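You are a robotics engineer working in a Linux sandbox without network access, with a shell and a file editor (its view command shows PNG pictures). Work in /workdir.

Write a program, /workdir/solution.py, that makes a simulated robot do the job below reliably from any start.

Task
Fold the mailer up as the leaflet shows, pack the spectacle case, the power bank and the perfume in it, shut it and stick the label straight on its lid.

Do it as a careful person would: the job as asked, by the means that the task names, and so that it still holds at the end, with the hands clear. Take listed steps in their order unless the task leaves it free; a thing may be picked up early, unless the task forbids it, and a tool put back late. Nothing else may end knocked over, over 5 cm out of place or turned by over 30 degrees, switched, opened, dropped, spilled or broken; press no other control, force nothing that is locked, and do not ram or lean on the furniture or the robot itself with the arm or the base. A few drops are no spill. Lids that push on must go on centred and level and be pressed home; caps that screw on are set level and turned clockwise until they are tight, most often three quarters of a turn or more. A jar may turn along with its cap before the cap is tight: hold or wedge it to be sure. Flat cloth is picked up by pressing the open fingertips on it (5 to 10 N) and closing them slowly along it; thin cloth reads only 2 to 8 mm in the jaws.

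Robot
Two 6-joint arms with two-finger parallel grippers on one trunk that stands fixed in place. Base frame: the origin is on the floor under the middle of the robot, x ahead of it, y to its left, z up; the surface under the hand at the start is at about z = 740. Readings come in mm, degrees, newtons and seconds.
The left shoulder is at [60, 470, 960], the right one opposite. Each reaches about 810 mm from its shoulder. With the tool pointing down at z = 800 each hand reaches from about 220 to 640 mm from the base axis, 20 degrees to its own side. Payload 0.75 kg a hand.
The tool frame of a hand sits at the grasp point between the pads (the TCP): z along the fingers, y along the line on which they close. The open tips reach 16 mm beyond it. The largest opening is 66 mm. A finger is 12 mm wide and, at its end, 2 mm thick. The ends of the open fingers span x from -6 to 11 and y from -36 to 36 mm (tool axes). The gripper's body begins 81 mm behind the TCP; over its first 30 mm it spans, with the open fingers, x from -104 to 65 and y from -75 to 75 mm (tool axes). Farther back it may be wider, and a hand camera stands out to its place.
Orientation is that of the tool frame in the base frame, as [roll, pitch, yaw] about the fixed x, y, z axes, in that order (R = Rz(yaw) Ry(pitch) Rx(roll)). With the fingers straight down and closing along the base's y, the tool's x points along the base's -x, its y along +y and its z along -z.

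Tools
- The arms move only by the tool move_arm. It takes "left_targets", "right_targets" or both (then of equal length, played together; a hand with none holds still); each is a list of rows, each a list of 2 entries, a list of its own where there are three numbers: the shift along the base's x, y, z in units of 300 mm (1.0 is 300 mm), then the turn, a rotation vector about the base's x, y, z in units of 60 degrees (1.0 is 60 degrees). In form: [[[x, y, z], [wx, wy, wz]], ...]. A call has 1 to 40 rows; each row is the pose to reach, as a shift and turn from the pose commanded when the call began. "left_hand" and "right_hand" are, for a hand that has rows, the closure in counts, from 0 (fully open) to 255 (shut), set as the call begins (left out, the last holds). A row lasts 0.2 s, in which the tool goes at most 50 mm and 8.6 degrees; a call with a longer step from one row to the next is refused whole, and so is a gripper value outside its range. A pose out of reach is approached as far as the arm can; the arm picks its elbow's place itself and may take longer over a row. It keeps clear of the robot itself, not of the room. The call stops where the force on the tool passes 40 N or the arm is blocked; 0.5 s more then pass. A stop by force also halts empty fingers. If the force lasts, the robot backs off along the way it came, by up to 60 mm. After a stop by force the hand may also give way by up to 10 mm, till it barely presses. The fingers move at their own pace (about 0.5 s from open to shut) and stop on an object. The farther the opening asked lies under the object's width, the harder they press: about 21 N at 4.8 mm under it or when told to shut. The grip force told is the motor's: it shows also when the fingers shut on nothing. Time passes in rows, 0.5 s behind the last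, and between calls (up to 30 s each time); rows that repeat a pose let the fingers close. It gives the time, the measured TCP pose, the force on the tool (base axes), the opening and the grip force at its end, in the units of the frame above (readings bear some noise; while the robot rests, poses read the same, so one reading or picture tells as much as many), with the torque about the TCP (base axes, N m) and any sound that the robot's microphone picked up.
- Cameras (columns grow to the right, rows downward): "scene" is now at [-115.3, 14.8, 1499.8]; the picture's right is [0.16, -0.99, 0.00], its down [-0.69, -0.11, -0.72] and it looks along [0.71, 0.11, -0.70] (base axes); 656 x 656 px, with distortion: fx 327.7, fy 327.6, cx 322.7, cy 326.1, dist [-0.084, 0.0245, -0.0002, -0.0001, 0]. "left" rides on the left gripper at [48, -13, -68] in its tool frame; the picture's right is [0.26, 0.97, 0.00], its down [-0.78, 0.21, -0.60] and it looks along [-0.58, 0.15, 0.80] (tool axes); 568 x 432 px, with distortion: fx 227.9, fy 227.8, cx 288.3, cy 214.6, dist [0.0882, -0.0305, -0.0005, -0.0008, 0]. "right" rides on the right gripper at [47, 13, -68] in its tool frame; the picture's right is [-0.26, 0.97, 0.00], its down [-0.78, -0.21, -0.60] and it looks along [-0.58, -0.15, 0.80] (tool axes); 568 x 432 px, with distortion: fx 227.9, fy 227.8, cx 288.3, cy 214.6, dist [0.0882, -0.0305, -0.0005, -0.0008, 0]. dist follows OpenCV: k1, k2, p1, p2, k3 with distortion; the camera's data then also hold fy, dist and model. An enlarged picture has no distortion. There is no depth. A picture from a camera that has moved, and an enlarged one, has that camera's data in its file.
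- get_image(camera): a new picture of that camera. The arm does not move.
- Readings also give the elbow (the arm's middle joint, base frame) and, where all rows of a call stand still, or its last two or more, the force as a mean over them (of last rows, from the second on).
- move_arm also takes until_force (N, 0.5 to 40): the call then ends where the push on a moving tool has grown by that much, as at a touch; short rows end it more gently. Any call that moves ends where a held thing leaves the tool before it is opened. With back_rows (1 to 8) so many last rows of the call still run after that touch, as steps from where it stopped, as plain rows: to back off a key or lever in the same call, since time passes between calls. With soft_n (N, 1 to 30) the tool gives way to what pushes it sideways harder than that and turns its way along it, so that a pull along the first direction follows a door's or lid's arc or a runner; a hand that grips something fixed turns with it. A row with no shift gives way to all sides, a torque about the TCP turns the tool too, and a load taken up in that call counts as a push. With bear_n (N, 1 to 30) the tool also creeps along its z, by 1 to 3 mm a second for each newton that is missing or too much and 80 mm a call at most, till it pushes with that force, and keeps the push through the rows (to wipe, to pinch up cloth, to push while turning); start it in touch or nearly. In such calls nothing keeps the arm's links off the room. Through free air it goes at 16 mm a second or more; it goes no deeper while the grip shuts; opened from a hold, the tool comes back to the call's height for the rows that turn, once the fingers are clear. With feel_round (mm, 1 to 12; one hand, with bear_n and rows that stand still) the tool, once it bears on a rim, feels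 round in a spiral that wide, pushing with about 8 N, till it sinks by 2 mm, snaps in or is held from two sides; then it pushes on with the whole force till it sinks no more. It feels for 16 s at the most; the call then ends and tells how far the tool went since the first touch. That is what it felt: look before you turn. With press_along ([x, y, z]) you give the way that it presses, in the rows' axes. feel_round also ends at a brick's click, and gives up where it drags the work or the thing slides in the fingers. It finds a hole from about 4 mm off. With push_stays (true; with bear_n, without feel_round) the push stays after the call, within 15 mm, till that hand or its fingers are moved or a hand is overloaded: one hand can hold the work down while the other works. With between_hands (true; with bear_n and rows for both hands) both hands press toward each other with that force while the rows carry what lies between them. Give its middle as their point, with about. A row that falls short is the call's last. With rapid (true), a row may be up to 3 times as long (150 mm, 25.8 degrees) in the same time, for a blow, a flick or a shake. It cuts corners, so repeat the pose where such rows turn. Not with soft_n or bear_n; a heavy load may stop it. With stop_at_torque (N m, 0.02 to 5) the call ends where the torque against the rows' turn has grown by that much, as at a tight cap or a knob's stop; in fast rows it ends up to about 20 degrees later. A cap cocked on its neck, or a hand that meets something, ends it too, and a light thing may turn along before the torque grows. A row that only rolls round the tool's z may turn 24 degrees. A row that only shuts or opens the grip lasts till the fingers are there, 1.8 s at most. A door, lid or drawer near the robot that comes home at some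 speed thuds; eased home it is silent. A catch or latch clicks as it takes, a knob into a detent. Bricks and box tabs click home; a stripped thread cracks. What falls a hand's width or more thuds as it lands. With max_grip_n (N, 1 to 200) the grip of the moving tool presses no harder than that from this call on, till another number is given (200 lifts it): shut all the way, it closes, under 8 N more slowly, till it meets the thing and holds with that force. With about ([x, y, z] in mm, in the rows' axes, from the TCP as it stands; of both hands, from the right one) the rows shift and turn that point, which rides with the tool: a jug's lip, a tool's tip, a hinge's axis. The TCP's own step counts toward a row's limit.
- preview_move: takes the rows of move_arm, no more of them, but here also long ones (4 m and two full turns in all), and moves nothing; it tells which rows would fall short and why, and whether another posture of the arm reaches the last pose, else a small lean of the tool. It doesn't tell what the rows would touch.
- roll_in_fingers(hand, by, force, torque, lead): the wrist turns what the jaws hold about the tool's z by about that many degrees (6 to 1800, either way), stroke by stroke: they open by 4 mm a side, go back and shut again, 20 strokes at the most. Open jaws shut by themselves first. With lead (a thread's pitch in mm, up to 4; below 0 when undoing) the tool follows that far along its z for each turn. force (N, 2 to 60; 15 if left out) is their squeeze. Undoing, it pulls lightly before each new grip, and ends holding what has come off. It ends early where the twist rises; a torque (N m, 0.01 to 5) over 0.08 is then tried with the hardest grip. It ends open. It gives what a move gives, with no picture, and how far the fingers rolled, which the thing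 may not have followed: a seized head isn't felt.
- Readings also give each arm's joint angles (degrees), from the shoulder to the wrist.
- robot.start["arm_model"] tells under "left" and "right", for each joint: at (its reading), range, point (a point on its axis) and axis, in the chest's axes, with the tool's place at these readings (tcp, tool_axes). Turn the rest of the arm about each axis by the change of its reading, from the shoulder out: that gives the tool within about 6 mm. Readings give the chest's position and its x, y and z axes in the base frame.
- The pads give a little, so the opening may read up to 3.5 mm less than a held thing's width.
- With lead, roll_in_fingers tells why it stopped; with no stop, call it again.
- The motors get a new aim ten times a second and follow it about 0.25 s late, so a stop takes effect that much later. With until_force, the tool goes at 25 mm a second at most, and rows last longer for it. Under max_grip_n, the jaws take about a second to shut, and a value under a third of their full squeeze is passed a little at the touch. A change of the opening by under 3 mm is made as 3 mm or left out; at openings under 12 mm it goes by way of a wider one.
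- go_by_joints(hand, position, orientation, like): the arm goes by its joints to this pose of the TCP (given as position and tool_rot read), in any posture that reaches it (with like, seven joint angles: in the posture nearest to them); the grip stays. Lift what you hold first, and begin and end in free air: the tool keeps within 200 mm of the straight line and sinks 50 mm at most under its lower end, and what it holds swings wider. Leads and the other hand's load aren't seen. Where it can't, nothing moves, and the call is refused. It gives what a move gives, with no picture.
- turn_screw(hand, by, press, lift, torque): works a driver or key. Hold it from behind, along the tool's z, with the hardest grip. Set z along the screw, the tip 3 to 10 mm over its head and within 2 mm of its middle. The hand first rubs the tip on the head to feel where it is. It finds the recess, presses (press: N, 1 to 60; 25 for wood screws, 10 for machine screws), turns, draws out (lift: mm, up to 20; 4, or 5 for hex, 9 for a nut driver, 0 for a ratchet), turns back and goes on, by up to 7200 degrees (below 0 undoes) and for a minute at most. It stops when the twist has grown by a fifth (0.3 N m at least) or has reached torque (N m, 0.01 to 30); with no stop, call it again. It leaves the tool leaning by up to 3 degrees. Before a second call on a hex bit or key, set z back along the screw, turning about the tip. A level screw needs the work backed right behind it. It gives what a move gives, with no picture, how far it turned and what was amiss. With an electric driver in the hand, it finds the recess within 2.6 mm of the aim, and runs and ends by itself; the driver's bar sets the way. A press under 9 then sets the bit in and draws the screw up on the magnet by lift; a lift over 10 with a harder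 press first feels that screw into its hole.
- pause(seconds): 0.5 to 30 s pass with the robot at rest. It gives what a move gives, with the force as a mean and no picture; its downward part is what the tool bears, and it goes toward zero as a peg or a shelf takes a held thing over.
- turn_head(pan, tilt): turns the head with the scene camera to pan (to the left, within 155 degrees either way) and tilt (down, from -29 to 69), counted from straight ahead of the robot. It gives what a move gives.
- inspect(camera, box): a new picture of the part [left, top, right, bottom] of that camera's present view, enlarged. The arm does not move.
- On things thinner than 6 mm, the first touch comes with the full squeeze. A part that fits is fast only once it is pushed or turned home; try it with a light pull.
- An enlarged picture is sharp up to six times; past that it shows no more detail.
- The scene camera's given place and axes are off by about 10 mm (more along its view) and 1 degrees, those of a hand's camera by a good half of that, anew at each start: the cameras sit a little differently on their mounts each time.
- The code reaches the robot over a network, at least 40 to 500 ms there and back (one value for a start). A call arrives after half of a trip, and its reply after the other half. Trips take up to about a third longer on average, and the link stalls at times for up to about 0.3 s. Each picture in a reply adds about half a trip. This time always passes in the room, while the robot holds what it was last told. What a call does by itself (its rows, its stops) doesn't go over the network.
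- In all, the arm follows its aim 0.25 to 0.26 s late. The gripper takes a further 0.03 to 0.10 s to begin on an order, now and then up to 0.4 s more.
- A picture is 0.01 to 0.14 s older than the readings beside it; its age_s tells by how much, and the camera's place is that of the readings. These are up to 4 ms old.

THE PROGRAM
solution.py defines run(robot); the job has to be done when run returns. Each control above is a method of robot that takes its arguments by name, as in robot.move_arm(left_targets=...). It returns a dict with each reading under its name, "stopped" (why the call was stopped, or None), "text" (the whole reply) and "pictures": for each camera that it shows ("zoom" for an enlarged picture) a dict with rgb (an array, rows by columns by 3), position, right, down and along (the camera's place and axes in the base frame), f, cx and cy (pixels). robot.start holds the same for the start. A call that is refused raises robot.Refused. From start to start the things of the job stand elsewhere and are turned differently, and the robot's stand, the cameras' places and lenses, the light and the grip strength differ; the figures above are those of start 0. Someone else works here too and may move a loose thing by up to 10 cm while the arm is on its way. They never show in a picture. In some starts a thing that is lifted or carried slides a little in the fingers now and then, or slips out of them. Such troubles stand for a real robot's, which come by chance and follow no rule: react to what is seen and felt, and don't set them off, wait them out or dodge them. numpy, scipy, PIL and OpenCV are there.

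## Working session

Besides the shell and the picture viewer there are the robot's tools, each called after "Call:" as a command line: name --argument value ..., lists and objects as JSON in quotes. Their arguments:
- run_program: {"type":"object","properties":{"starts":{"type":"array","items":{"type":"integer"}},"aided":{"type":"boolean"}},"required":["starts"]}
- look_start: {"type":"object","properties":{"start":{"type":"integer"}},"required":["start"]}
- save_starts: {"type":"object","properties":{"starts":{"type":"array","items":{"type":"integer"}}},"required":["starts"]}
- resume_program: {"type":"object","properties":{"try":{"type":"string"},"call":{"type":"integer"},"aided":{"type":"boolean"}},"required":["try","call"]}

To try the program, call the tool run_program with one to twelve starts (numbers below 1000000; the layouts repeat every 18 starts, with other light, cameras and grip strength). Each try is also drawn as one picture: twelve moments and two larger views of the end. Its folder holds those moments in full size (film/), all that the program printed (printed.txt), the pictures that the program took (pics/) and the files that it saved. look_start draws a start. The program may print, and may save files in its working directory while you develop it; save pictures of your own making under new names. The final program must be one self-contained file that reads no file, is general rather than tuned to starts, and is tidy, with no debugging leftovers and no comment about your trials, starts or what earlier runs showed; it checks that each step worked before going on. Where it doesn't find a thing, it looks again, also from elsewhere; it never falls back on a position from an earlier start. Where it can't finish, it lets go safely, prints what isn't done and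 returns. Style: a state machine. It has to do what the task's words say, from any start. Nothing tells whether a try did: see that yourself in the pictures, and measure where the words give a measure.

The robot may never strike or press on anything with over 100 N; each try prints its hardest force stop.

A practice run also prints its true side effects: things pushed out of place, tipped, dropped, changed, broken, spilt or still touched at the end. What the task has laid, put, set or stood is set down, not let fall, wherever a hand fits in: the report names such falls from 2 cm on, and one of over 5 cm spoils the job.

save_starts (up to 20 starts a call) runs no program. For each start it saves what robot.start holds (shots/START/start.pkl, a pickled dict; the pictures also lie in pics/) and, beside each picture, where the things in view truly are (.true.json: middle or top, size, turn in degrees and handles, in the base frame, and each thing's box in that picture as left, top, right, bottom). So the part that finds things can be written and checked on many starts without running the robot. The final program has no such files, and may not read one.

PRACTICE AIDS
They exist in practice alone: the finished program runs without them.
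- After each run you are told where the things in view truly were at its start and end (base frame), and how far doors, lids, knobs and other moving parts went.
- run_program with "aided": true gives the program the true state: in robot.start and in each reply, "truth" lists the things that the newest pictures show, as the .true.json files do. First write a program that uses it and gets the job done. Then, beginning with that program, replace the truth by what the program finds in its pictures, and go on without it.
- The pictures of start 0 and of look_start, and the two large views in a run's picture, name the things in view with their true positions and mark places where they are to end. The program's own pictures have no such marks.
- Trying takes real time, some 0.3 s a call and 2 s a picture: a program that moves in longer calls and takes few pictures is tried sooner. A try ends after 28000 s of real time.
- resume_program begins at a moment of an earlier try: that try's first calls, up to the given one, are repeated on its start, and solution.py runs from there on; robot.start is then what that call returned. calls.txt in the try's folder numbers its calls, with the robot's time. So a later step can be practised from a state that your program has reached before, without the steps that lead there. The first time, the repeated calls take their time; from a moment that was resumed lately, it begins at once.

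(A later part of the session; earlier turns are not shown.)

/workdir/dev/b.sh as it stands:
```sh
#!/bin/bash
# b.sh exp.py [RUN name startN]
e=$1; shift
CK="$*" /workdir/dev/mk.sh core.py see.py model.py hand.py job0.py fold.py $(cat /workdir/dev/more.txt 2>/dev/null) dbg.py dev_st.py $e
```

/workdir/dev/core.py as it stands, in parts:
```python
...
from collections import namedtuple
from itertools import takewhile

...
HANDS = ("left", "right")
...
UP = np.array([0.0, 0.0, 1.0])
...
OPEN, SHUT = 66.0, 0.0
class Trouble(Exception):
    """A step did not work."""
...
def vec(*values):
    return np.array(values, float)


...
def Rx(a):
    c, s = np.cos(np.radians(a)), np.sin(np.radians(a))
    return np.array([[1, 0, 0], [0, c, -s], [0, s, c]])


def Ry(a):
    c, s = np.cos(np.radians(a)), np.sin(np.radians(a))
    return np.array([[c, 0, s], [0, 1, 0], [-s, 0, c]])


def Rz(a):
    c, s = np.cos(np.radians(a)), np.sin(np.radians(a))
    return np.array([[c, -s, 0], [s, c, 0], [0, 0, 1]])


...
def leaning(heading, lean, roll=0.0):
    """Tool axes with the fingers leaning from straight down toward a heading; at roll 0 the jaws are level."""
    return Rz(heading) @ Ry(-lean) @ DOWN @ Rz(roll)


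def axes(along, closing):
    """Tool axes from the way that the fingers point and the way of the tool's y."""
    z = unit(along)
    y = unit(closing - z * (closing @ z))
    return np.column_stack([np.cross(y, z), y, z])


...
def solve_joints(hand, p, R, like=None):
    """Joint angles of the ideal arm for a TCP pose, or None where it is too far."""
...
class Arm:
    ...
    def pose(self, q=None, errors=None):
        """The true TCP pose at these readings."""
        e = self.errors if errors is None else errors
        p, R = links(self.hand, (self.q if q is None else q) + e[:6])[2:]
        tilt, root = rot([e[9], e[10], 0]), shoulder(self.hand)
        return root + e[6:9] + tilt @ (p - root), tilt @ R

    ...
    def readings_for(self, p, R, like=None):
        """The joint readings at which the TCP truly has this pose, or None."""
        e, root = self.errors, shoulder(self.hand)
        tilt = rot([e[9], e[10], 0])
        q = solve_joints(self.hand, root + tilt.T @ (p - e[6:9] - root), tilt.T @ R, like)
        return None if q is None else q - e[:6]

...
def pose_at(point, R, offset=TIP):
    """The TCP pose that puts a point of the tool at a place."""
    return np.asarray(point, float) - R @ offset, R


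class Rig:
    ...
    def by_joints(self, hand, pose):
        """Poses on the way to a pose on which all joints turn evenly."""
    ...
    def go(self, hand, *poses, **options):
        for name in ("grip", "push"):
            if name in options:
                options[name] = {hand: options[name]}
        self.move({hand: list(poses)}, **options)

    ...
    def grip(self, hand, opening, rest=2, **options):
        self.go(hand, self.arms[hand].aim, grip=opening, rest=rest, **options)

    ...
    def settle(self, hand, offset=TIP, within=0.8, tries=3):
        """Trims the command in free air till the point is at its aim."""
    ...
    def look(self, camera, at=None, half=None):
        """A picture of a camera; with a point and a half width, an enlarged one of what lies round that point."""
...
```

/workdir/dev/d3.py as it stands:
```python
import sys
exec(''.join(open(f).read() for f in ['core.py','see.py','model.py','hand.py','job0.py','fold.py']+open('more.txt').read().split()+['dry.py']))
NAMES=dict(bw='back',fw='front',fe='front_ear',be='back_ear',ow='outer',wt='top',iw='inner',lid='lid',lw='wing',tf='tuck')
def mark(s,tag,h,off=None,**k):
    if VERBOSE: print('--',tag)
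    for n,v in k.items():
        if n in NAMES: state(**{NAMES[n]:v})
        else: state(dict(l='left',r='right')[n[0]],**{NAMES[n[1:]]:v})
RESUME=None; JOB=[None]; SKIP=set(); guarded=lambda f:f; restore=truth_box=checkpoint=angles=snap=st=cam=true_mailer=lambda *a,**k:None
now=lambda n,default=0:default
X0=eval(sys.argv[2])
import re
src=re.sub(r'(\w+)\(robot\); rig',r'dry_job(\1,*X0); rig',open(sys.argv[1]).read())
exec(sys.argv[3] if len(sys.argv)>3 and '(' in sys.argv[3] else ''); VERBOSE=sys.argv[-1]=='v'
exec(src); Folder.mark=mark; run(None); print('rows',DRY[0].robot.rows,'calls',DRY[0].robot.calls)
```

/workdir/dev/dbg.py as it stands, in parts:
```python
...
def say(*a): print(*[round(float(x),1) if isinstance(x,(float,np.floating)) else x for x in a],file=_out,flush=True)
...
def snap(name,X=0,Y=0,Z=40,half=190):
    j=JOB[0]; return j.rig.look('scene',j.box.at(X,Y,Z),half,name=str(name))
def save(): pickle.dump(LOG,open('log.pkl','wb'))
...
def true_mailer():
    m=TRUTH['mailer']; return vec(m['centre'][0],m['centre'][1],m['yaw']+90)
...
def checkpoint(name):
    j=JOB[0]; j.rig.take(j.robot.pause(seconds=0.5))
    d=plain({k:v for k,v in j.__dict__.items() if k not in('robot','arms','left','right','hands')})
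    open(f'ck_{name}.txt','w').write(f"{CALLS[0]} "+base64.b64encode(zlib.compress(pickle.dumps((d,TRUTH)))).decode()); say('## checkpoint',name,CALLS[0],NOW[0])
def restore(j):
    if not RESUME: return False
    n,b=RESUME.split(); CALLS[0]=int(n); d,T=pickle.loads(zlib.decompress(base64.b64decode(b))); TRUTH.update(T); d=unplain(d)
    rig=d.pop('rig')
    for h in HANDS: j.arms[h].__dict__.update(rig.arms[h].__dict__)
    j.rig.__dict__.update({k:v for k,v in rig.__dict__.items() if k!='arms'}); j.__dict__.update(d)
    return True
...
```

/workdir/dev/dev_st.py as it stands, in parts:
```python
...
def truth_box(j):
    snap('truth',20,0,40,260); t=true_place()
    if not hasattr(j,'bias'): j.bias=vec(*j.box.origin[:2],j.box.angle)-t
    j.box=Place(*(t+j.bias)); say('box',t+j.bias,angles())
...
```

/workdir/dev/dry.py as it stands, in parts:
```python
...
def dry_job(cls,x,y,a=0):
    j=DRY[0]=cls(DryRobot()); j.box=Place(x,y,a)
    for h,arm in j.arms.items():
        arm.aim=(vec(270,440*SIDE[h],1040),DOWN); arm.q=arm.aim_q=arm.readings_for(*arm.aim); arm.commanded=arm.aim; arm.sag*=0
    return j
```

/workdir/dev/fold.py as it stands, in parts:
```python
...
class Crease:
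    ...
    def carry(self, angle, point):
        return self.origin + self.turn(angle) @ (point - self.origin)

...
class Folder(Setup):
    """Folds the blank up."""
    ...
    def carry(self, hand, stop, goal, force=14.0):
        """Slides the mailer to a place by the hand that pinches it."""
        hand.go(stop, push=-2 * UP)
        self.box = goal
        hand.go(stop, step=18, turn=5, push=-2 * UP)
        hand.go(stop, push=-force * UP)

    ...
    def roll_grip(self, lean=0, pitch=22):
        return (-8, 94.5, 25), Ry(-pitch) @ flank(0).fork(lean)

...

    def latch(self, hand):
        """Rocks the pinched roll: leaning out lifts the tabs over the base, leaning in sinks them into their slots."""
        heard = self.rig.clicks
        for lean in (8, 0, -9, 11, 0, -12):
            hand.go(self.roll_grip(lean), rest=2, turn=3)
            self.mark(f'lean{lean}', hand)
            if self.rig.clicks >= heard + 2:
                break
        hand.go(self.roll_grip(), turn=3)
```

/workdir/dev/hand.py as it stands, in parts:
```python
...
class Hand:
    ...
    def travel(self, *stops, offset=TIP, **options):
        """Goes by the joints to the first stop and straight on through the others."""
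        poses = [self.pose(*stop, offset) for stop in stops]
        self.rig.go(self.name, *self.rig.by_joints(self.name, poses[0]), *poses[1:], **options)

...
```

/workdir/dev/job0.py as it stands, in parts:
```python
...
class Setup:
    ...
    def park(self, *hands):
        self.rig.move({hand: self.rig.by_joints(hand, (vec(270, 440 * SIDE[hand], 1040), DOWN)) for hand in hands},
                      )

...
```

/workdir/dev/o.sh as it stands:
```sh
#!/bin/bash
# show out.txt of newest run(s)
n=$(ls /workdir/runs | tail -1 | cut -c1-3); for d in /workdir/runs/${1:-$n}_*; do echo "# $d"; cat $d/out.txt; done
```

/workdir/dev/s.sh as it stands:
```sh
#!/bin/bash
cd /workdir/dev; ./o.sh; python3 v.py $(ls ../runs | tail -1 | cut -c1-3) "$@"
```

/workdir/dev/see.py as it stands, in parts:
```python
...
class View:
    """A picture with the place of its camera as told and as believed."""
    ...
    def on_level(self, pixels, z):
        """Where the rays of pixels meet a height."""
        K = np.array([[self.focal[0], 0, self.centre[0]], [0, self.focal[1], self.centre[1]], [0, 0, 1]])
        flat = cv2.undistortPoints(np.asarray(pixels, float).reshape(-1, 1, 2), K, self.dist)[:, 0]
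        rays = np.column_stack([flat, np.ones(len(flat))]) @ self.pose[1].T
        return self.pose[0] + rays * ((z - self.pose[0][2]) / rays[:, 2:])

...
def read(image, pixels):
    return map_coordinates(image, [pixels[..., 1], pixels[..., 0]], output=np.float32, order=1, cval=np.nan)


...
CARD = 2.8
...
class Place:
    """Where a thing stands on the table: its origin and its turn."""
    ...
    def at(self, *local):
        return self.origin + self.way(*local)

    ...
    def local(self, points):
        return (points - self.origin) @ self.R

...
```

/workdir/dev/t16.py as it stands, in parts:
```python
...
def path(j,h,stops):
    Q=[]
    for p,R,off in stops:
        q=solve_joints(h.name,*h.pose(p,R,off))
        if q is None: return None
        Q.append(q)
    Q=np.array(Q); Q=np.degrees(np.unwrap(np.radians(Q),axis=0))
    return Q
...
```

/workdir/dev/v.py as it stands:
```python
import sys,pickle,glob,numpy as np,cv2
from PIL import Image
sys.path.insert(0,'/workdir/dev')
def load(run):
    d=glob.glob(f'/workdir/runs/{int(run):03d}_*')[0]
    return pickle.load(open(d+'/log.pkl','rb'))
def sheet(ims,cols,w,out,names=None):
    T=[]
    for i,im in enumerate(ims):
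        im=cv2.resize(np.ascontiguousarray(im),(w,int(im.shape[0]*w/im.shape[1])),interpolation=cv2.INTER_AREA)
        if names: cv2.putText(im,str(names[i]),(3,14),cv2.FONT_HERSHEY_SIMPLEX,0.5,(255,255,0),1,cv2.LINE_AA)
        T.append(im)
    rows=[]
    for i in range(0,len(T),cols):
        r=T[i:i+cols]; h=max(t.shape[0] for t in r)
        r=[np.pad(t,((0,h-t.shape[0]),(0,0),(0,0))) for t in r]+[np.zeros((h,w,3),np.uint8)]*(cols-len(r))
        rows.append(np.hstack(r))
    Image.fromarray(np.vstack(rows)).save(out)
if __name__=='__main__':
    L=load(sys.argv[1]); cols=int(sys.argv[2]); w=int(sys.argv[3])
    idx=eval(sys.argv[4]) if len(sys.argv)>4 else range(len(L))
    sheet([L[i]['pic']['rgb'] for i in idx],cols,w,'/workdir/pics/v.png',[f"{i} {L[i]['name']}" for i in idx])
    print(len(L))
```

```bash
cd /workdir/dev; ./s.sh 4 380 "[4,5,6,7,8,9,10,-1]" | sed 's/[a-z]*=-\?[0-9]*? //g' | cut -c1-220
```

```text
# /workdir/runs/051_start5
box [392.2   2.  -16.8] bw=87 fw=89 lbe=89 lfe=90 liw=78 low=89 lwt=87 rbe=89 rfe=88
lean8 l [-3.6 95.4 26.5] F [ 0.   0.3 -0.9] g 13.4 bw=87 lfe=90 liw=101 llw=6 low=89 lwt=72 rbe=89 [389.  -4. -18.] t 0
lean0 l [-3.4 95.4 26.3] F [-3.7  3.7  4.9] g 12.8 bw=87 fw=89 lfe=90 liw=104 llw=6 low=90 lwt=70 rbe=89 [389.  -4. -18.] t 0
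lean-9 l [-2.6 97.9 26.1] F [-7.4  7.7  5.6] g 9.9 bw=87 fw=89 lfe=90 liw=104 low=90 lwt=76 rbe=89 [389.  -4. -18.] t 0
lean11 l [-2.4 95.6 25.2] F [ 7.7 -5.5  0. ] g 13.1 bw=87 lfe=90 liw=111 llw=6 low=90 lwt=65 rbe=89 [389.  -4. -18.] t 0
lean0 l [-3.3 97.4 24.8] F [-4.8  4.3  4.6] g 8.3 bw=87 lfe=90 liw=104 llw=6 low=90 lwt=77 rbe=89 [389.  -4. -18.] t 0
   TEXT 263 heard: click, click
lean-12 l [-2.5 98.4 27.3] F [-8.4  8.8  8.1] g 11.9 bw=87 fw=89 lfe=90 liw=100 low=90 lwt=80 rbe=89 row=1 [389.  -4. -18.] t 1
left l [-2.7 97.1 23.5] F [ 1.9  0.4 13.3] g 8.3 bw=87 fw=89 lfe=90 liw=100 llw=6 low=90 lwt=80 rbe=82 rfe=88 [389.  -4. -18.] t 0
box [386.2 116.   15.6] bw=87 fw=89 lfe=90 liw=100 llw=6 low=90 lwt=80 lid=5 rfe=88
## checkpoint g 275 410.2
under r [-11.3 217.    6. ] F [ 0.2  0.8 -2. ] g 65.6 fw=89 lfe=90 liw=101 llw=6 low=90 lwt=80 rbe=82 riw=-1 row=-8 rwt=-2 [372. 105.   9.] t 11
down r [-12.4 213.3   7.3] F [ 0.2  0.6 -2.3] g 66.0 fw=89 lfe=90 liw=100 low=90 lwt=80 rbe=82 rfe=88 riw=4 row=8 rwt=5 [378. 100.  12.] t 1
curled r [ 3.9 63.6 74.9] F [-5.   8.3 12.3] g 65.5 lfe=90 liw=99 low=90 lwt=81 lid=3 rbe=90 riw=9 row=90 rwt=77 [380. 103.  14.] t 0
side r [-10.3 163.7 143.9] F [ 1.1  0.1 -2.8] g 65.8 bw=87 fw=89 lfe=90 liw=99 llw=6 low=90 lwt=81 riw=2 rwt=38 [380. 103.  14.] t 0
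box [383.2 109.   14.8] bw=87 fw=89 lfe=90 liw=99 llw=6 low=90 lwt=81 riw=2 rwt=38
## checkpoint h 291 436.1
box [390.2  72.   16.1] bw=87 fw=89 lfe=90 liw=99 llw=6 low=90 lwt=81 riw=1 rwt=38?
r112 r [-11.4 107.9  99.2] F [-3.5  1.4  2. ] g 65.6 lfe=90 liw=99 low=90 lwt=81 rbe=87 rfe=88 riw=2 row=69 rwt=42 [387.  66.  15.] t 0
r60 r [-11.6  74.9  94.6] F [-2.8  2.2  2.8] g 65.6 lfe=90 liw=99 low=90 lwt=81 rbe=89 rfe=89 riw=3 row=87 rwt=49 [386.  66.  15.] t 0
r60 r [-11.2  60.7  81.3] F [-2.6  3.9  2.1] g 65.6 lfe=90 liw=99 low=90 lwt=81 rbe=90 rfe=90 riw=6 row=90 rwt=69 [386.  66.  15.] t 0
roll r [-10.4  76.5  50.4] F [-3.8  2.1  2. ] g 50.8 lfe=90 liw=99 low=90 lwt=81 rbe=90 rfe=90 riw=9 row=90 rwt=96 [386.  66.  15.] t 0
roll r [-9.8 77.4 38.5] F [-3.3  2.2  3.6] g 43.0 fw=89 lfe=90 liw=99 low=90 lwt=81 rbe=90 rfe=90 riw=29 row=90 rwt=100 [386.  66.  15.] t 0
roll r [-9.2 83.3 27.2] F [-3.1  3.1  3.5] g 29.8 fw=89 lfe=90 liw=99 llw=6 low=90 lwt=81 rbe=90 riw=55 row=90 rwt=99 [387.  66.  15.] t 0
roll r [-7.8 85.4 25.7] F [-4.7  4.6 10.1] g 24.7 fw=89 lfe=90 liw=99 llw=6 low=90 lwt=81 rbe=90 riw=61 row=90 rwt=99 [387.  66.  15.] t 0
squeezed r [-8.  88.1 26. ] F [ 1.5 -1.5  1. ] g 19.4 fw=89 lfe=90 liw=99 llw=6 low=90 lwt=81 rbe=89 riw=81 row=89 rwt=85 [387.  66.  15.] t 0
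lean8 r [-7.2 92.2 26.9] F [-0.9  0.7  4.7] g 10.7 fw=89 lfe=90 liw=99 llw=6 low=90 lwt=81 rbe=90 riw=108 row=90 rwt=70 [387.  67.  15.] t 0
lean0 r [-6.9 93.1 26.1] F [-4.1  4.1  3.5] g 8.5 fw=88 lfe=90 liw=99 llw=6 low=90 lwt=81 rbe=90 riw=104 row=90 rwt=76 [387.  67.  15.] t 0
   TEXT 317 heard: click, click
lean-9 r [-6.2 93.6 26.9] F [-8.4  9.7  7.1] g 10.4 fw=88 lfe=90 liw=99 llw=6 low=90 lwt=82 rbe=90 rfe=90 riw=100 row=90 rwt=80 [387.  67.  15.] t 0
## checkpoint i 320 461.2
real 181 robot 461.2 calls 320
26
```

```bash
cd /workdir/dev
python3 - <<'E'
s=open('fold.py').read()
s=s.replace('''    def latch(self''','''    def leave_roll(self, hand):
        point, R = self.roll_grip()
        hand.go((point, R))
        hand.go((point, R), grip=30, rest=1)
        hand.go((point - R[:, 2] * 65, R), (point - R[:, 2] * 80 + vec(0, 50, 10), R))

    def latch(self''')
open('fold.py','w').write(s)
E
cat > e29.py <<'E'
@guarded
def run(robot):
    j=JOB[0]=Folder(robot); rig=j.rig; L,R=j.hands; restore(j)
    j.leave_roll(R); j.leave_roll(L); j.park(*HANDS); truth_box(j); snap('box',0,0,80,170); checkpoint('j')
    rig.look('scene',name='all')
    for n in ('spectacle case','power bank','perfume','label'):
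        say(TRUTH[n]); rig.look('scene',vec(*TRUTH[n]['centre']),100,name=n)
    r=robot.inspect(camera='scene',box=[230,130,400,300]); LOG.append(dict(name='leaf',pic=r['pictures']['zoom']))
    for n in ('spectacle case','power bank','perfume'):
        c=vec(*TRUTH[n]['centre']); rig.go('left',*rig.by_joints('left',pose_at(c+vec(-60,0,90),leaning(0,0,180)))); rig.look('left',name=n)
    c=vec(*TRUTH['label']['centre'])
    for d,Rr in ((vec(-50,0,90),leaning(0,0,180)),(vec(-20,120,40),leaning(-90,10,180))):
        try: rig.go('right',*rig.by_joints('right',pose_at(c+d,Rr))); rig.look('right',name='label')
        except Trouble as e: say(e)
E
./b.sh e29.py 051 i start5; python3 - <<'E'
import sys; sys.path.insert(0,'/workdir/dev')
exec(''.join(open('/workdir/dev/'+f).read() for f in ['core.py']))
np.set_printoptions(precision=0,suppress=True)
for h,p,R in (('left',vec(279,521,843),leaning(0,0,180)),('left',vec(279,521,843),leaning(0,0,0)),('right',vec(300,-355,905),leaning(0,0,0)),('right',vec(330,-235,855),leaning(-90,10,0))):
    print(h,solve_joints(h,*pose_at(p,R)),R[:,0])
E
```

```text
resume 051_start5 call 320
left [-13. -10. 143.   0.  46. 167.] [1. 0. 0.]
left [-13. -10. 143.   0.  46. -13.] [-1.  0.  0.]
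right [ 26. -11. 129.   0.  61.  26.] [-1.  0.  0.]
right [ 45.  15. 109.  -8.  63. 139.] [-0.  1. -0.]
```

```bash
cd /workdir/dev; sed -i 's/leaning(0,0,180)/leaning(0,0,0)/g; s/leaning(-90,10,180)/leaning(-90,10,0)/; s/vec(-60,0,90)/vec(-10,0,90)/; s/vec(-50,0,90)/vec(-20,0,80)/; s/vec(-20,120,40)/vec(-20,70,40)/' e29.py; ./b.sh e29.py 051 i start5
```

```text
resume 051_start5 call 320
```

Call:
resume_program --try "051_start5" --call 320 --aided true

```text
start 5: the program ran to its end; ended at 489 s after 26 calls; force stops 0; side effects: none; picture: runs/052_start5/film.png
truly, at the start (base frame, mm): mailer middle [298.0, 5.0, 741.0], turned -68.0 degrees; spectacle case middle [339.0, 521.0, 753.0], turned 92.0 degrees; mailer inside top [302.0, 6.0, 743.0], turned -68.0 degrees; power bank middle [429.0, 335.0, 750.0], turned 102.0 degrees; perfume middle [271.0, 335.0, 753.0], turned -89.0 degrees; label middle [349.0, -355.0, 815.0], turned -51.0 degrees; mailer right outer wall middle [346.0, -116.0, 741.0], turned to -0.0 degrees (shut 90.0, open 0.0); mailer back wall middle [383.0, 38.0, 741.0], turned to -0.0 degrees (shut 90.0, open 0.0); mailer right back ear middle [426.0, -75.0, 741.0], turned to 0.0 degrees (shut 90.0, open 0.0); mailer right wall top middle [359.0, -148.0, 741.0], turned to 0.0 degrees (shut 90.0, open 0.0); mailer front wall middle [214.0, -28.0, 741.0], turned to 0.0 degrees (shut 90.0, open 0.0); mailer right front ear middle [260.0, -141.0, 741.0], turned to -0.0 degrees (shut 90.0, open 0.0); mailer right inner wall middle [372.0, -180.0, 741.0], turned to 0.0 degrees (shut 90.0, open 0.0); mailer right lid wing middle [506.0, -31.0, 741.0], turned to 0.0 degrees (shut 90.0, open 0.0); mailer lid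 middle [465.0, 71.0, 741.0], turned to -0.0 degrees (shut 90.0, open 0.0); mailer left back ear middle [336.0, 151.0, 741.0], turned to 0.0 degrees (shut 90.0, open 0.0)
truly, at the end (base frame, mm): mailer middle [388.0, 61.0, 741.0], turned -76.0 degrees; spectacle case middle [339.0, 521.0, 753.0], turned 92.0 degrees; mailer inside top [392.0, 62.0, 743.0], turned -76.0 degrees; power bank middle [429.0, 335.0, 750.0], turned 102.0 degrees; perfume middle [271.0, 335.0, 753.0], turned -89.0 degrees; label middle [349.0, -355.0, 815.0], turned -51.0 degrees; label feeder middle [388.0, -324.0, 777.0], turned -51.0 degrees; mailer left wall top middle [365.0, 153.0, 805.0], turned to 81.6 degrees (shut 90.0, open 0.0); mailer left lid wing middle [414.0, 181.0, 862.0], turned to 5.9 degrees (shut 90.0, open 0.0); mailer left outer wall middle [364.0, 156.0, 773.0], turned to 89.6 degrees (shut 90.0, open 0.0); mailer left inner wall middle [366.0, 149.0, 775.0], turned to 97.7 degrees (shut 90.0, open 0.0); mailer right wall top middle [411.0, -32.0, 805.0], turned to 80.3 degrees (shut 90.0, open 0.0); mailer right outer wall middle [412.0, -35.0, 773.0], turned to 89.6 degrees (shut 90.0, open 0.0); mailer right inner wall middle [410.0, -28.0, 775.0], turned to 99.0 degrees (shut 90.0, open 0.0); mailer right lid wing middle [470.0, -33.0, 863.0], turned to 0.1 degrees (shut 90.0, open 0.0); mailer front wall middle [330.0, 46.0, 773.0], turned to 89.1 degrees (shut 90.0, open 0.0)
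truly, parts that move: mailer right outer wall turns from 90 (shut) to 0 (open) degrees: -0 at the start, -12.2 to 90.4 on the way, 89.6 at the end; mailer back wall turns from 90 (shut) to 0 (open) degrees: -0 at the start, -0 to 88.9 on the way, 88.9 at the end; mailer right back ear turns from 90 (shut) to 0 (open) degrees: 0 at the start, 0 to 90 on the way, 89.5 at the end; mailer right wall top turns from 90 (shut) to 0 (open) degrees: 0 at the start, -2.5 to 99.5 on the way, 80.3 at the end; mailer front wall turns from 90 (shut) to 0 (open) degrees: 0 at the start, 0 to 89.2 on the way, 89.1 at the end; mailer right front ear turns from 90 (shut) to 0 (open) degrees: -0 at the start, -0 to -0 on the way, -0 at the end; mailer right inner wall turns from 90 (shut) to 0 (open) degrees: 0 at the start, -1.4 to 108.5 on the way, 99 at the end; mailer right lid wing turns from 90 (shut) to 0 (open) degrees: 0 at the start, 0 to 0.1 on the way, 0.1 at the end
```

```bash
cd /workdir/dev; ./s.sh 4 440 "range(1,13)" | cut -c1-260
```

```text
# /workdir/runs/052_start5
box [391.2  67.   15.3] bw=88? fw=89? lbe=89? lfe=90 liw=98 llw=6 low=90 lwt=82 lid=4 rbe=90? rfe=90? riw=99? row=90? rwt=80?
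## checkpoint j 330 475.0
{'name': 'spectacle case', 'centre': [339.0, 521.0, 753.0], 'size': [135.0, 48.0, 26.0], 'yaw': 92.0, 'tilt': 0, 'foot_top_z': [740.0, 766.0], 't': 475.0}
{'name': 'power bank', 'centre': [429.0, 335.0, 750.0], 'size': [85.0, 50.0, 20.0], 'yaw': 102.0, 'tilt': 0, 'foot_top_z': [740.0, 760.0], 't': 475.0}
{'name': 'perfume', 'centre': [271.0, 335.0, 753.0], 'size': [75.0, 34.0, 26.0], 'yaw': -89.0, 'tilt': 0, 'foot_top_z': [740.0, 766.0], 't': 475.0}
{'name': 'label', 'centre': [349.0, -355.0, 815.0], 'size': [100.0, 66.0, 0.0], 'yaw': -51.0, 'tilt': 0, 'foot_top_z': [815.0, 816.0], 't': 475.0}
real 42 robot 488.8 calls 346
13
```

View /workdir/pics/v.png

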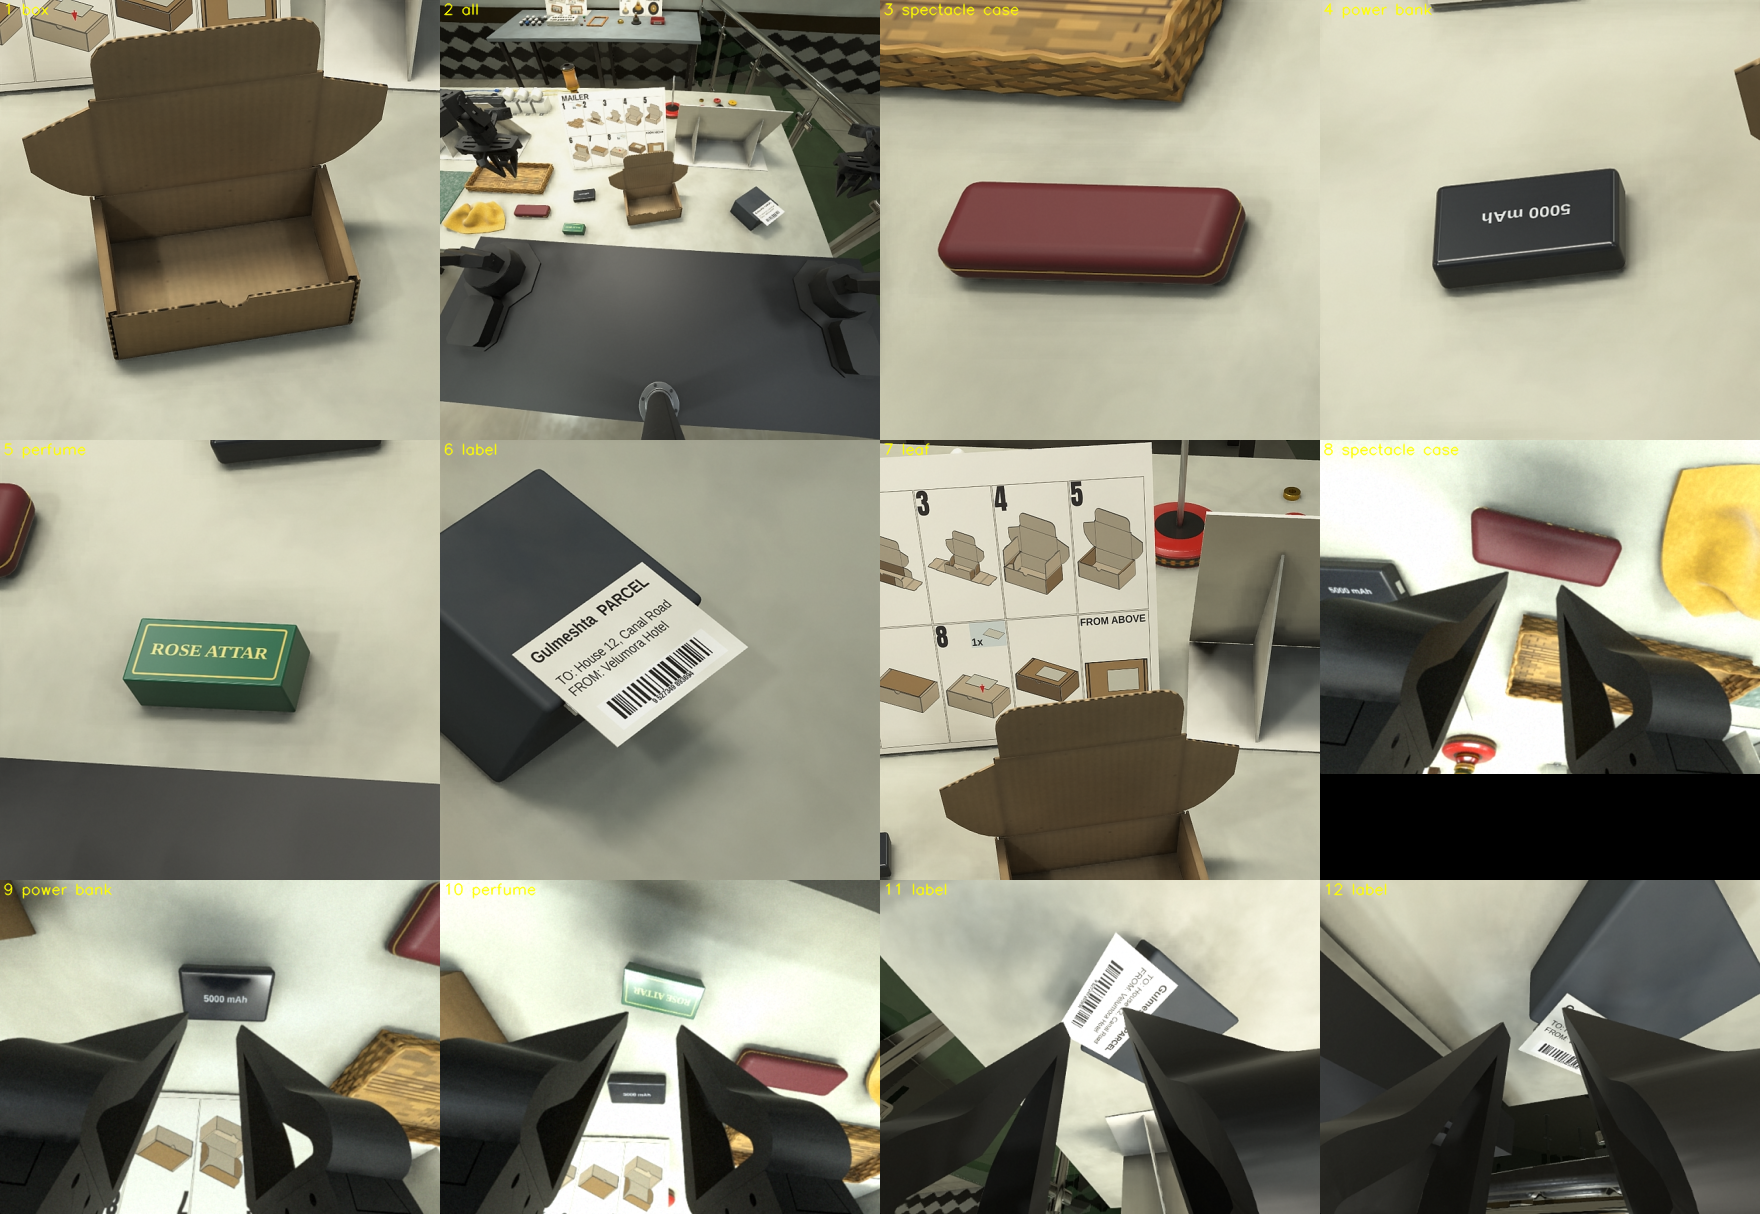

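```bash
cd /workdir/dev; python3 - <<'E'
import json,glob
for s in range(18):
    T={}
    for f in glob.glob(f'/workdir/shots/{s}/**/*.true.json',recursive=True):
        t=json.load(open(f)); t=t if isinstance(t,list) else t.get('things',t)
        for x in t: T[x['name']]=x
    print(s,' | '.join(f"{n[:5]} {T[n]['centre'][0]:.0f},{T[n]['centre'][1]:.0f},{T[n]['yaw']:.0f}" if n in T else n[:5]+' -' for n in ('spectacle case','power bank','perfume','label','label feeder')))
E
python3 - <<'E'
import pickle,numpy as np,cv2
exec(''.join(open('/workdir/dev/'+f).read() for f in ['core.py','see.py']))
L=pickle.load(open('/workdir/runs/052_start5/log.pkl','rb')); v=View(L[2]['pic'])
np.set_printoptions(precision=0,suppress=True)
k=656/440
px=np.array([[478-440,237],[660-440,249],[860-440,258],[440-440,300]])*k
print(v.on_level(px,833))
from PIL import Image
Image.fromarray(cv2.resize(L[2]['pic']['rgb'][250:620],None,fx=2,fy=2)).save('/workdir/pics/v2.png')
E
```

```text
0 spect 397,483,-3 | power 583,444,-13 | perfu 444,587,47 | label 390,-274,-107 | label -
1 spect 302,358,-120 | power 488,332,152 | perfu 339,470,-4 | label 459,-283,-114 | label -
2 spect 277,335,34 | power 510,309,-66 | perfu 420,437,-8 | label 381,-315,-85 | label -
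3 spect 217,361,-99 | power 442,404,-12 | perfu 319,371,-9 | label 383,-374,-81 | label -
4 spect 262,385,-46 | power 494,305,157 | perfu 409,396,144 | label 434,-290,-127 | label -
5 spect 339,521,92 | power 429,335,102 | perfu 271,335,-89 | label 349,-355,-51 | label -
6 spect 462,477,-73 | power 581,508,36 | perfu 414,356,7 | label 566,-286,-59 | label -
7 spect 409,370,28 | power 546,279,-176 | perfu 550,370,-109 | label 240,-293,-127 | label -
8 spect 365,404,-94 | power 522,293,-154 | perfu 411,292,-17 | label 397,-391,-86 | label -
9 spect 258,424,137 | power 503,293,-141 | perfu 396,396,-116 | label 423,-341,-122 | label -
10 spect 265,437,-57 | power 524,357,55 | perfu 383,372,-74 | label 314,-356,-76 | label -
11 spect 306,334,-75 | power 323,476,-71 | perfu 502,343,135 | label 390,-415,-93 | label -
12 spect 269,399,73 | power 377,296,-68 | perfu 478,317,19 | label 338,-317,-95 | label -
13 spect 337,348,132 | power 473,287,-10 | perfu 461,374,42 | label 500,-374,-80 | label -
14 spect 255,351,158 | power 389,314,-65 | perfu 465,435,62 | label 266,-387,-79 | label -
15 spect 297,434,-55 | power 483,304,-77 | perfu 530,454,145 | label 422,-345,-92 | label -
16 spect 306,339,79 | power 329,466,-4 | perfu 436,431,30 | label 488,-305,-113 | label -
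17 spect 269,387,93 | power 475,303,-125 | perfu 416,458,-27 | label 471,-312,-54 | label -
[[ 167.  611.  833.]
 [ 178.   21.  833.]
 [ 193. -590.  833.]
 [ -36.  619.  833.]]
```

View /workdir/pics/v2.png

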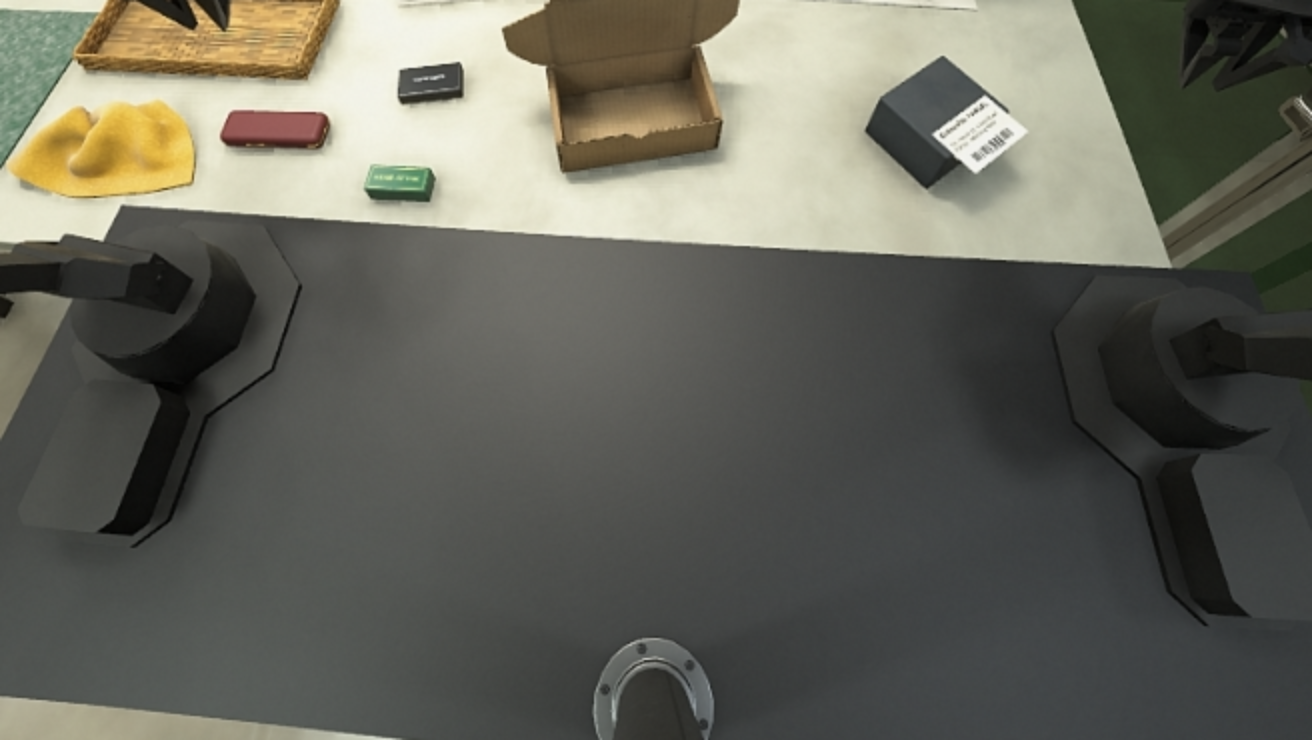

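```bash
cd /workdir/dev; cat > pack.py <<'E'


# ---------------------------------------------------------------- packing

# Each of the goods: its size, the middle of its underside and its turn in the mailer, how it is tipped as it goes in, and
# the ways to hold it (which way round the hand is, and its pitch along the thing), which all keep the hand off the lid.
Good = namedtuple("Good", "name size slot turn tipped holds")
GOODS = (Good("power bank", vec(85, 50, 20), vec(3, 28, CARD), 0, np.eye(3), ((1, 28), (-1, 18))),
         Good("perfume", vec(75, 34, 26), vec(3, -36, CARD), 0, np.eye(3), ((1, 28), (-1, 18))),
         Good("spectacle case", vec(135, 48, 26), vec(-6, 4, CARD + 26), -90, Ry(-7) @ Rx(-3), ((1, 8), (-1, 8))))

PLATFORM = vec(182, 836)        # how far ahead and how high the platform under the arms reaches
HAND_CORNERS = np.array([(x, y * side, z) for side in (1, -1)
                         for xs, y, zs in (((-18, 18), 48, (-17,)), ((-31, 31), 61, (-50,)), ((-35, 35), 78, (-70, -105)),
                                           ((-104,), 25, (-85, -135)), ((65,), 25, (-60, -85)), ((-38, 38), 38, (-150, -215)))
                         for x in xs for z in zs], float)


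def off_platform(pose):
    """By how much a hand at this pose clears the robot's platform."""
    return (pose[0] + HAND_CORNERS @ pose[1].T - [PLATFORM[0], 0, PLATFORM[1]])[:, ::2].max(1).min()


class Packer(Folder):
    """Puts the goods into the mailer with the left hand."""

    def plan_grasp(self, good, place):
        """The poses at which the hand takes a thing and sets it down."""
        arm, best = self.arms["left"], (0.0, None)
        for half_turn, (side, pitch), lean in product((0, 180), good.holds, (0, 10, -10, 20, -20)):
            held, depth = Ry(-pitch) @ axes(-UP, vec(0, side, 0)), UP * (good.size[2] - 15)
            take = pose_at(place.origin + depth, Rz(place.angle + half_turn) @ Rx(lean) @ held)
            R = self.box.R @ good.tipped @ Rz(good.turn)
            put = pose_at(self.box.at(good.slot) + R @ depth, R @ held)
            room = min(arm.room(p + UP * up, R) for p, R in (take, put) for up in (0, 90))
            score = min(room, 30) + 60 - 2 * abs(lean)
            if room > 4 and off_platform(take) > 3 and score > best[0]:
                best = score, (take, put)
        if best[1] is None:
            raise Trouble(f"no grasp reaches the {good.name}")
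        return best[1]

    def take_good(self, good, take):
        rig, (p, R) = self.rig, take
        rig.go("left", *rig.by_joints("left", (p + UP * 90, R)), (p + UP * 25, R), grip=OPEN)
        rig.settle("left")
        rig.go("left", take, step=12)
        rig.settle("left")
        rig.grip("left", SHUT, rest=6, max_grip_n=9)
        self.mark('gripped', self.left)
        rig.go("left", (p + UP * 90, R), step=15, carrying=True)

    def put_good(self, good, put):
        rig, (p, R) = self.rig, put
        over = vec(*p[:2], p[2] - good.slot[2] + 85)
        way = rig.by_joints("left", (over + self.box.way(-50, 150, 0), R))
        rig.go("left", *[(vec(*q[:2], max(q[2], over[2])), S) for q, S in way], (over + self.box.way(-15, 40, 0), R),
               (over, R), step=25, carrying=True)
        rig.settle("left")
        self.mark('over', self.left)
        rig.go("left", (p + UP * 8, R), step=14, carrying=True)
        rig.settle("left")
        rig.go("left", (p - UP * 2, R), step=4, push=-2 * UP)
        self.mark('set', self.left)
        rig.go("left", put, grip=good.size[1] + 8, rest=2, max_grip_n=200)
        rig.go("left", (p + UP * 30, R), (over + self.box.way(-15, 0, 10), R), (over + self.box.way(-50, 150, 20), R), step=25)
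E
sed -i 's/from itertools import takewhile/from itertools import product, takewhile/' core.py; echo pack.py > more.txt
cat > e29.py <<'E'
def good_place(g,default=None):
    if 'state' in globals(): return Place(*ITEMS[g.name])
    JOB[0].rig.look('scene'); t=TRUTH[g.name]; return Place(*(vec(*t['centre'][:2],t['yaw'])+JOB[0].bias))
@guarded
def run(robot):
    j=JOB[0]=Packer(robot); rig=j.rig; L,R=j.hands
    if not restore(j): L.travel(j.roll_grip(),grip=SHUT); R.travel(j.roll_grip(),grip=SHUT); print('=====')
    j.leave_roll(R); j.carry(L,j.roll_grip(),Place(380,20,0),4); j.leave_roll(L); j.park(*HANDS); truth_box(j); checkpoint('j')
    for g in GOODS:
        take,put=j.plan_grasp(g,good_place(g)); j.take_good(g,take); j.put_good(g,put)
        if 'state' not in globals(): snap('put',0,0,60,150); t=TRUTH[g.name]; say(g.name,j.box.local(vec(*t['centre'])+vec(*j.bias[:2],0)),t['yaw'],t['tilt'],true_mailer())
    j.park('left'); checkpoint('k')
E
python3 d3.py e29.py 390,70,15 "state(back=88,front=90,lid=5,front_ear=90,back_ear=90,outer=90,top=90,inner=90);state('left',wing=6);ITEMS={'spectacle case':(339,521,92),'power bank':(429,335,102),'perfume':(271,335,-89)}" | grep -v '^run' | cut -c1-200
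cat > t21.py <<'E'
import json,glob
exec(''.join(open(f).read() for f in ['core.py','see.py','model.py','hand.py','job0.py','fold.py','pack.py','dry.py']))
j=dry_job(Packer,380,20,0)
for s in range(18):
    T={}
    for f in glob.glob(f'/workdir/shots/{s}/**/*.true.json',recursive=True):
        t=json.load(open(f)); t=t if isinstance(t,list) else t.get('things',t)
        for x in t: T[x['name']]=x
    out=[]
    for g in GOODS:
        try:
            take,put=j.plan_grasp(g,Place(*T[g.name]['centre'][:2],T[g.name]['yaw'])); a=j.arms['left']
            out.append(f"room {a.room(*take):.0f}/{a.room(*put):.0f} plat {off_platform(take):.0f} lean {np.degrees(np.arcsin(take[1][2,1])):.0f} dq6 {a.readings_for(*put)[5]-a.readings_for(*take)[5]:.0f}")
        except Trouble as e: out.append(str(e))
    print(s,' | '.join(out))
E
python3 t21.py
```

```text
=====
carry:1009 l n=1 [-8. 95. 25.] [ 56.  30. 109. -34.  39.  98.] l.wing/block=3
take_good:1140 l n=3 [ 49. 315.   5.] [ 31.  41.  94. -22.  67. 146.] items=-16
put_good:1156 l n=3 [ 3. 28.  6.] [ 62.  44.  87. -39.  42.  90.] l.outer/rail=5
take_good:1140 l n=3 [-109.  315.   11.] [   9.   16.  150.   74.   29. -150.] items=-10
take_good:1140 l n=3 [-41. 501.  11.] [ -16.   17.  134.   15.   31. -117.] items=-5
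put_good:1150 l n=25 [-7.  5. 96.] [ 55.  35.  79.   1.  53. -37.] l.lid/rail=2 l.tuck/rail=-5 r.tuck/rail=-5
put_good:1154 l n=4 [-7.  5. 48.] [ 55.  40.  81.   1.  46. -37.] l.lid/rail=-4 l.tuck/rail=-4 r.lid/rail=-3 r.tuck/rail=-4
put_good:1158 l n=1 [-7.  5. 40.] [ 55.  41.  81.   1.  45. -37.] l.lid/rail=-2 r.lid/rail=-2
put_good:1159 l n=11 [-57. 155. 116.] [ 47.   9. 118.   4.  40. -46.] l.lid/rail=-3 l.tuck/rail=-1 r.lid/rail=-2 r.tuck/rail=-1
rows 339 calls 40
0 room 12/25 plat 254 lean 0 dq6 -270 | room 31/16 plat 200 lean 0 dq6 -130 | room 37/29 plat 160 lean 0 dq6 147
1 room 21/25 plat 260 lean 0 dq6 -100 | room 43/16 plat 117 lean 0 dq6 -106 | room 21/29 plat 41 lean 0 dq6 79
2 room 27/25 plat 228 lean 0 dq6 -215 | room 35/16 plat 197 lean 0 dq6 -107 | room 23/29 plat 29 lean 0 dq6 95
3 room 31/25 plat 217 lean 0 dq6 -106 | room 43/16 plat 95 lean 0 dq6 -115 | no grasp reaches the spectacle case
4 room 19/25 plat 267 lean 0 dq6 -105 | room 36/16 plat 176 lean 0 dq6 -93 | room 24/29 plat 8 lean 0 dq6 159
5 room 29/26 plat 173 lean 0 dq6 -56 | room 21/17 plat 9 lean 0 dq6 234 | room 23/29 plat 77 lean 0 dq6 81
6 room 27/25 plat 267 lean 0 dq6 23 | room 35/16 plat 191 lean 0 dq6 -125 | room 32/29 plat 190 lean 0 dq6 51
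7 room 25/25 plat 217 lean 0 dq6 32 | room 19/17 plat 297 lean 0 dq6 206 | room 31/29 plat 137 lean 0 dq6 108
8 room 26/26 plat 196 lean 0 dq6 -3 | room 31/16 plat 185 lean 0 dq6 -116 | room 26/29 plat 102 lean 0 dq6 -152
9 room 31/26 plat 187 lean 0 dq6 -15 | room 34/17 plat 148 lean 0 dq6 225 | room 21/29 plat 6 lean 0 dq6 163
10 room 29/26 plat 228 lean 0 dq6 -19 | room 23/17 plat 102 lean 0 dq6 213 | room 20/29 plat 5 lean 0 dq6 -185
11 room 26/26 plat 39 lean 0 dq6 237 | room 21/16 plat 260 lean 0 dq6 -86 | room 28/29 plat 43 lean 0 dq6 -182
12 room 36/25 plat 120 lean 0 dq6 -81 | room 17/17 plat 149 lean 0 dq6 -14 | room 15/29 plat 6 lean 0 dq6 78
13 room 21/25 plat 249 lean 0 dq6 -118 | room 26/17 plat 148 lean 0 dq6 -29 | room 33/29 plat 82 lean 0 dq6 162
14 room 36/25 plat 133 lean 0 dq6 -81 | room 32/17 plat 173 lean 0 dq6 -34 | room 25/29 plat 14 lean 0 dq6 137
15 room 28/26 plat 205 lean 0 dq6 196 | room 20/16 plat 298 lean 0 dq6 -83 | room 24/29 plat 38 lean 0 dq6 -184
16 room 41/25 plat 107 lean 0 dq6 -105 | room 17/17 plat 203 lean 0 dq6 242 | room 24/29 plat 38 lean 0 dq6 -161
17 room 31/26 plat 179 lean 0 dq6 -27 | room 37/16 plat 188 lean 0 dq6 -92 | room 20/29 plat 8 lean 0 dq6 -171
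```

```bash
cd /workdir/dev; sed -i 's/vec(3, 28, CARD), 0, np.eye(3), ((1, 28), (-1, 18))/vec(2, 28, CARD), 0, np.eye(3), ((1, 25), (-1, 16))/; s/vec(3, -36, CARD), 0, np.eye(3), ((1, 28), (-1, 18))/vec(0, -36, CARD), 0, np.eye(3), ((1, 25), (-1, 16))/; s/(0, 10, -10, 20, -20)/(0, 9, -9, 18, -18, 27, -27)/; s/good.size\[2\] - 15/good.size[2] - 14/; s/vec(-6, 4, CARD + 26), -90, Ry(-7)/vec(-7, 4, CARD + 26), -90, Ry(-8)/' pack.py; python3 t21.py | sed -n 4p;  ./b.sh e29.py 051 i start5
```

```text
3 room 32/25 plat 214 lean 0 dq6 -108 | room 41/16 plat 92 lean 0 dq6 -118 | room 41/30 plat 6 lean -27 dq6 56
resume 051_start5 call 320
```

Call:
resume_program --try "051_start5" --call 320 --aided true

```text
start 5: the program ran to its end; ended at 562 s after 65 calls; force stops 1, the hardest at 54 N; side effects: lp case is still touched; picture: runs/053_start5/film.png
truly, at the start (base frame, mm): mailer middle [298.0, 5.0, 741.0], turned -68.0 degrees; spectacle case middle [339.0, 521.0, 753.0], turned 92.0 degrees; mailer inside top [302.0, 6.0, 743.0], turned -68.0 degrees; power bank middle [429.0, 335.0, 750.0], turned 102.0 degrees; perfume middle [271.0, 335.0, 753.0], turned -89.0 degrees; label middle [349.0, -355.0, 815.0], turned -51.0 degrees; mailer right outer wall middle [346.0, -116.0, 741.0], turned to -0.0 degrees (shut 90.0, open 0.0); mailer back wall middle [383.0, 38.0, 741.0], turned to -0.0 degrees (shut 90.0, open 0.0); mailer right back ear middle [426.0, -75.0, 741.0], turned to 0.0 degrees (shut 90.0, open 0.0); mailer right wall top middle [359.0, -148.0, 741.0], turned to 0.0 degrees (shut 90.0, open 0.0); mailer front wall middle [214.0, -28.0, 741.0], turned to 0.0 degrees (shut 90.0, open 0.0); mailer right front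 ear middle [260.0, -141.0, 741.0], turned to -0.0 degrees (shut 90.0, open 0.0); mailer right inner wall middle [372.0, -180.0, 741.0], turned to 0.0 degrees (shut 90.0, open 0.0); mailer right lid wing middle [506.0, -31.0, 741.0], turned to 0.0 degrees (shut 90.0, open 0.0); mailer lid middle [465.0, 71.0, 741.0], turned to -0.0 degrees (shut 90.0, open 0.0); mailer left back ear middle [336.0, 151.0, 741.0], turned to 0.0 degrees (shut 90.0, open 0.0)
truly, at the end (base frame, mm): mailer middle [401.0, 21.0, 741.0], turned -92.0 degrees; spectacle case middle [338.0, 516.0, 753.0], turned 92.0 degrees; mailer inside top [405.0, 21.0, 743.0], turned -92.0 degrees; power bank middle [431.0, 336.0, 750.0], turned 103.0 degrees; perfume middle [384.0, -28.0, 756.0], turned 177.0 degrees; label middle [349.0, -355.0, 815.0], turned -51.0 degrees; facecloth middle [303.0, 734.0, 761.0], its own corners [[317.0, 730.0, 742.0], [295.0, 637.0, 743.0], [257.0, 608.0, 744.0], [269.0, 866.0, 743.0]], 29% lying open; basket middle [505.0, 685.0, 756.0], turned -90.0 degrees; label feeder middle [388.0, -324.0, 777.0], turned -51.0 degrees; mailer left front ear middle [372.0, 117.0, 772.0], turned to 89.5 degrees (shut 90.0, open 0.0); mailer left outer wall middle [404.0, 119.0, 773.0], turned to 89.6 degrees (shut 90.0, open 0.0); mailer left wall top middle [404.0, 116.0, 805.0], turned to 81.6 degrees (shut 90.0, open 0.0); mailer left inner wall middle [404.0, 112.0, 775.0], turned to 97.7 degrees (shut 90.0, open 0.0); mailer left lid wing middle [454.0, 129.0, 862.0], turned to 5.5 degrees (shut 90.0, open 0.0); mailer right lid wing middle [447.0, -91.0, 862.0], turned to 0.1 degrees (shut 90.0, open 0.0)
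truly, parts that move: mailer right outer wall turns from 90 (shut) to 0 (open) degrees: -0 at the start, -0 to 89.7 on the way, 89.6 at the end; mailer back wall turns from 90 (shut) to 0 (open) degrees: -0 at the start, -0 to 89.1 on the way, 89 at the end; mailer right back ear turns from 90 (shut) to 0 (open) degrees: 0 at the start, 0 to 0 on the way, 0 at the end; mailer right wall top turns from 90 (shut) to 0 (open) degrees: 0 at the start, 0 to 80.4 on the way, 80.4 at the end; mailer front wall turns from 90 (shut) to 0 (open) degrees: 0 at the start, 0 to 90.4 on the way, 89.8 at the end; mailer right front ear turns from 90 (shut) to 0 (open) degrees: -0 at the start, -0 to 89.5 on the way, 89.5 at the end; mailer right inner wall turns from 90 (shut) to 0 (open) degrees: 0 at the start, 0 to 100.2 on the way, 98.8 at the end; mailer right lid wing turns from 90 (shut) to 0 (open) degrees: 0 at the start, 0 to 0.1 on the way, 0.1 at the end
```

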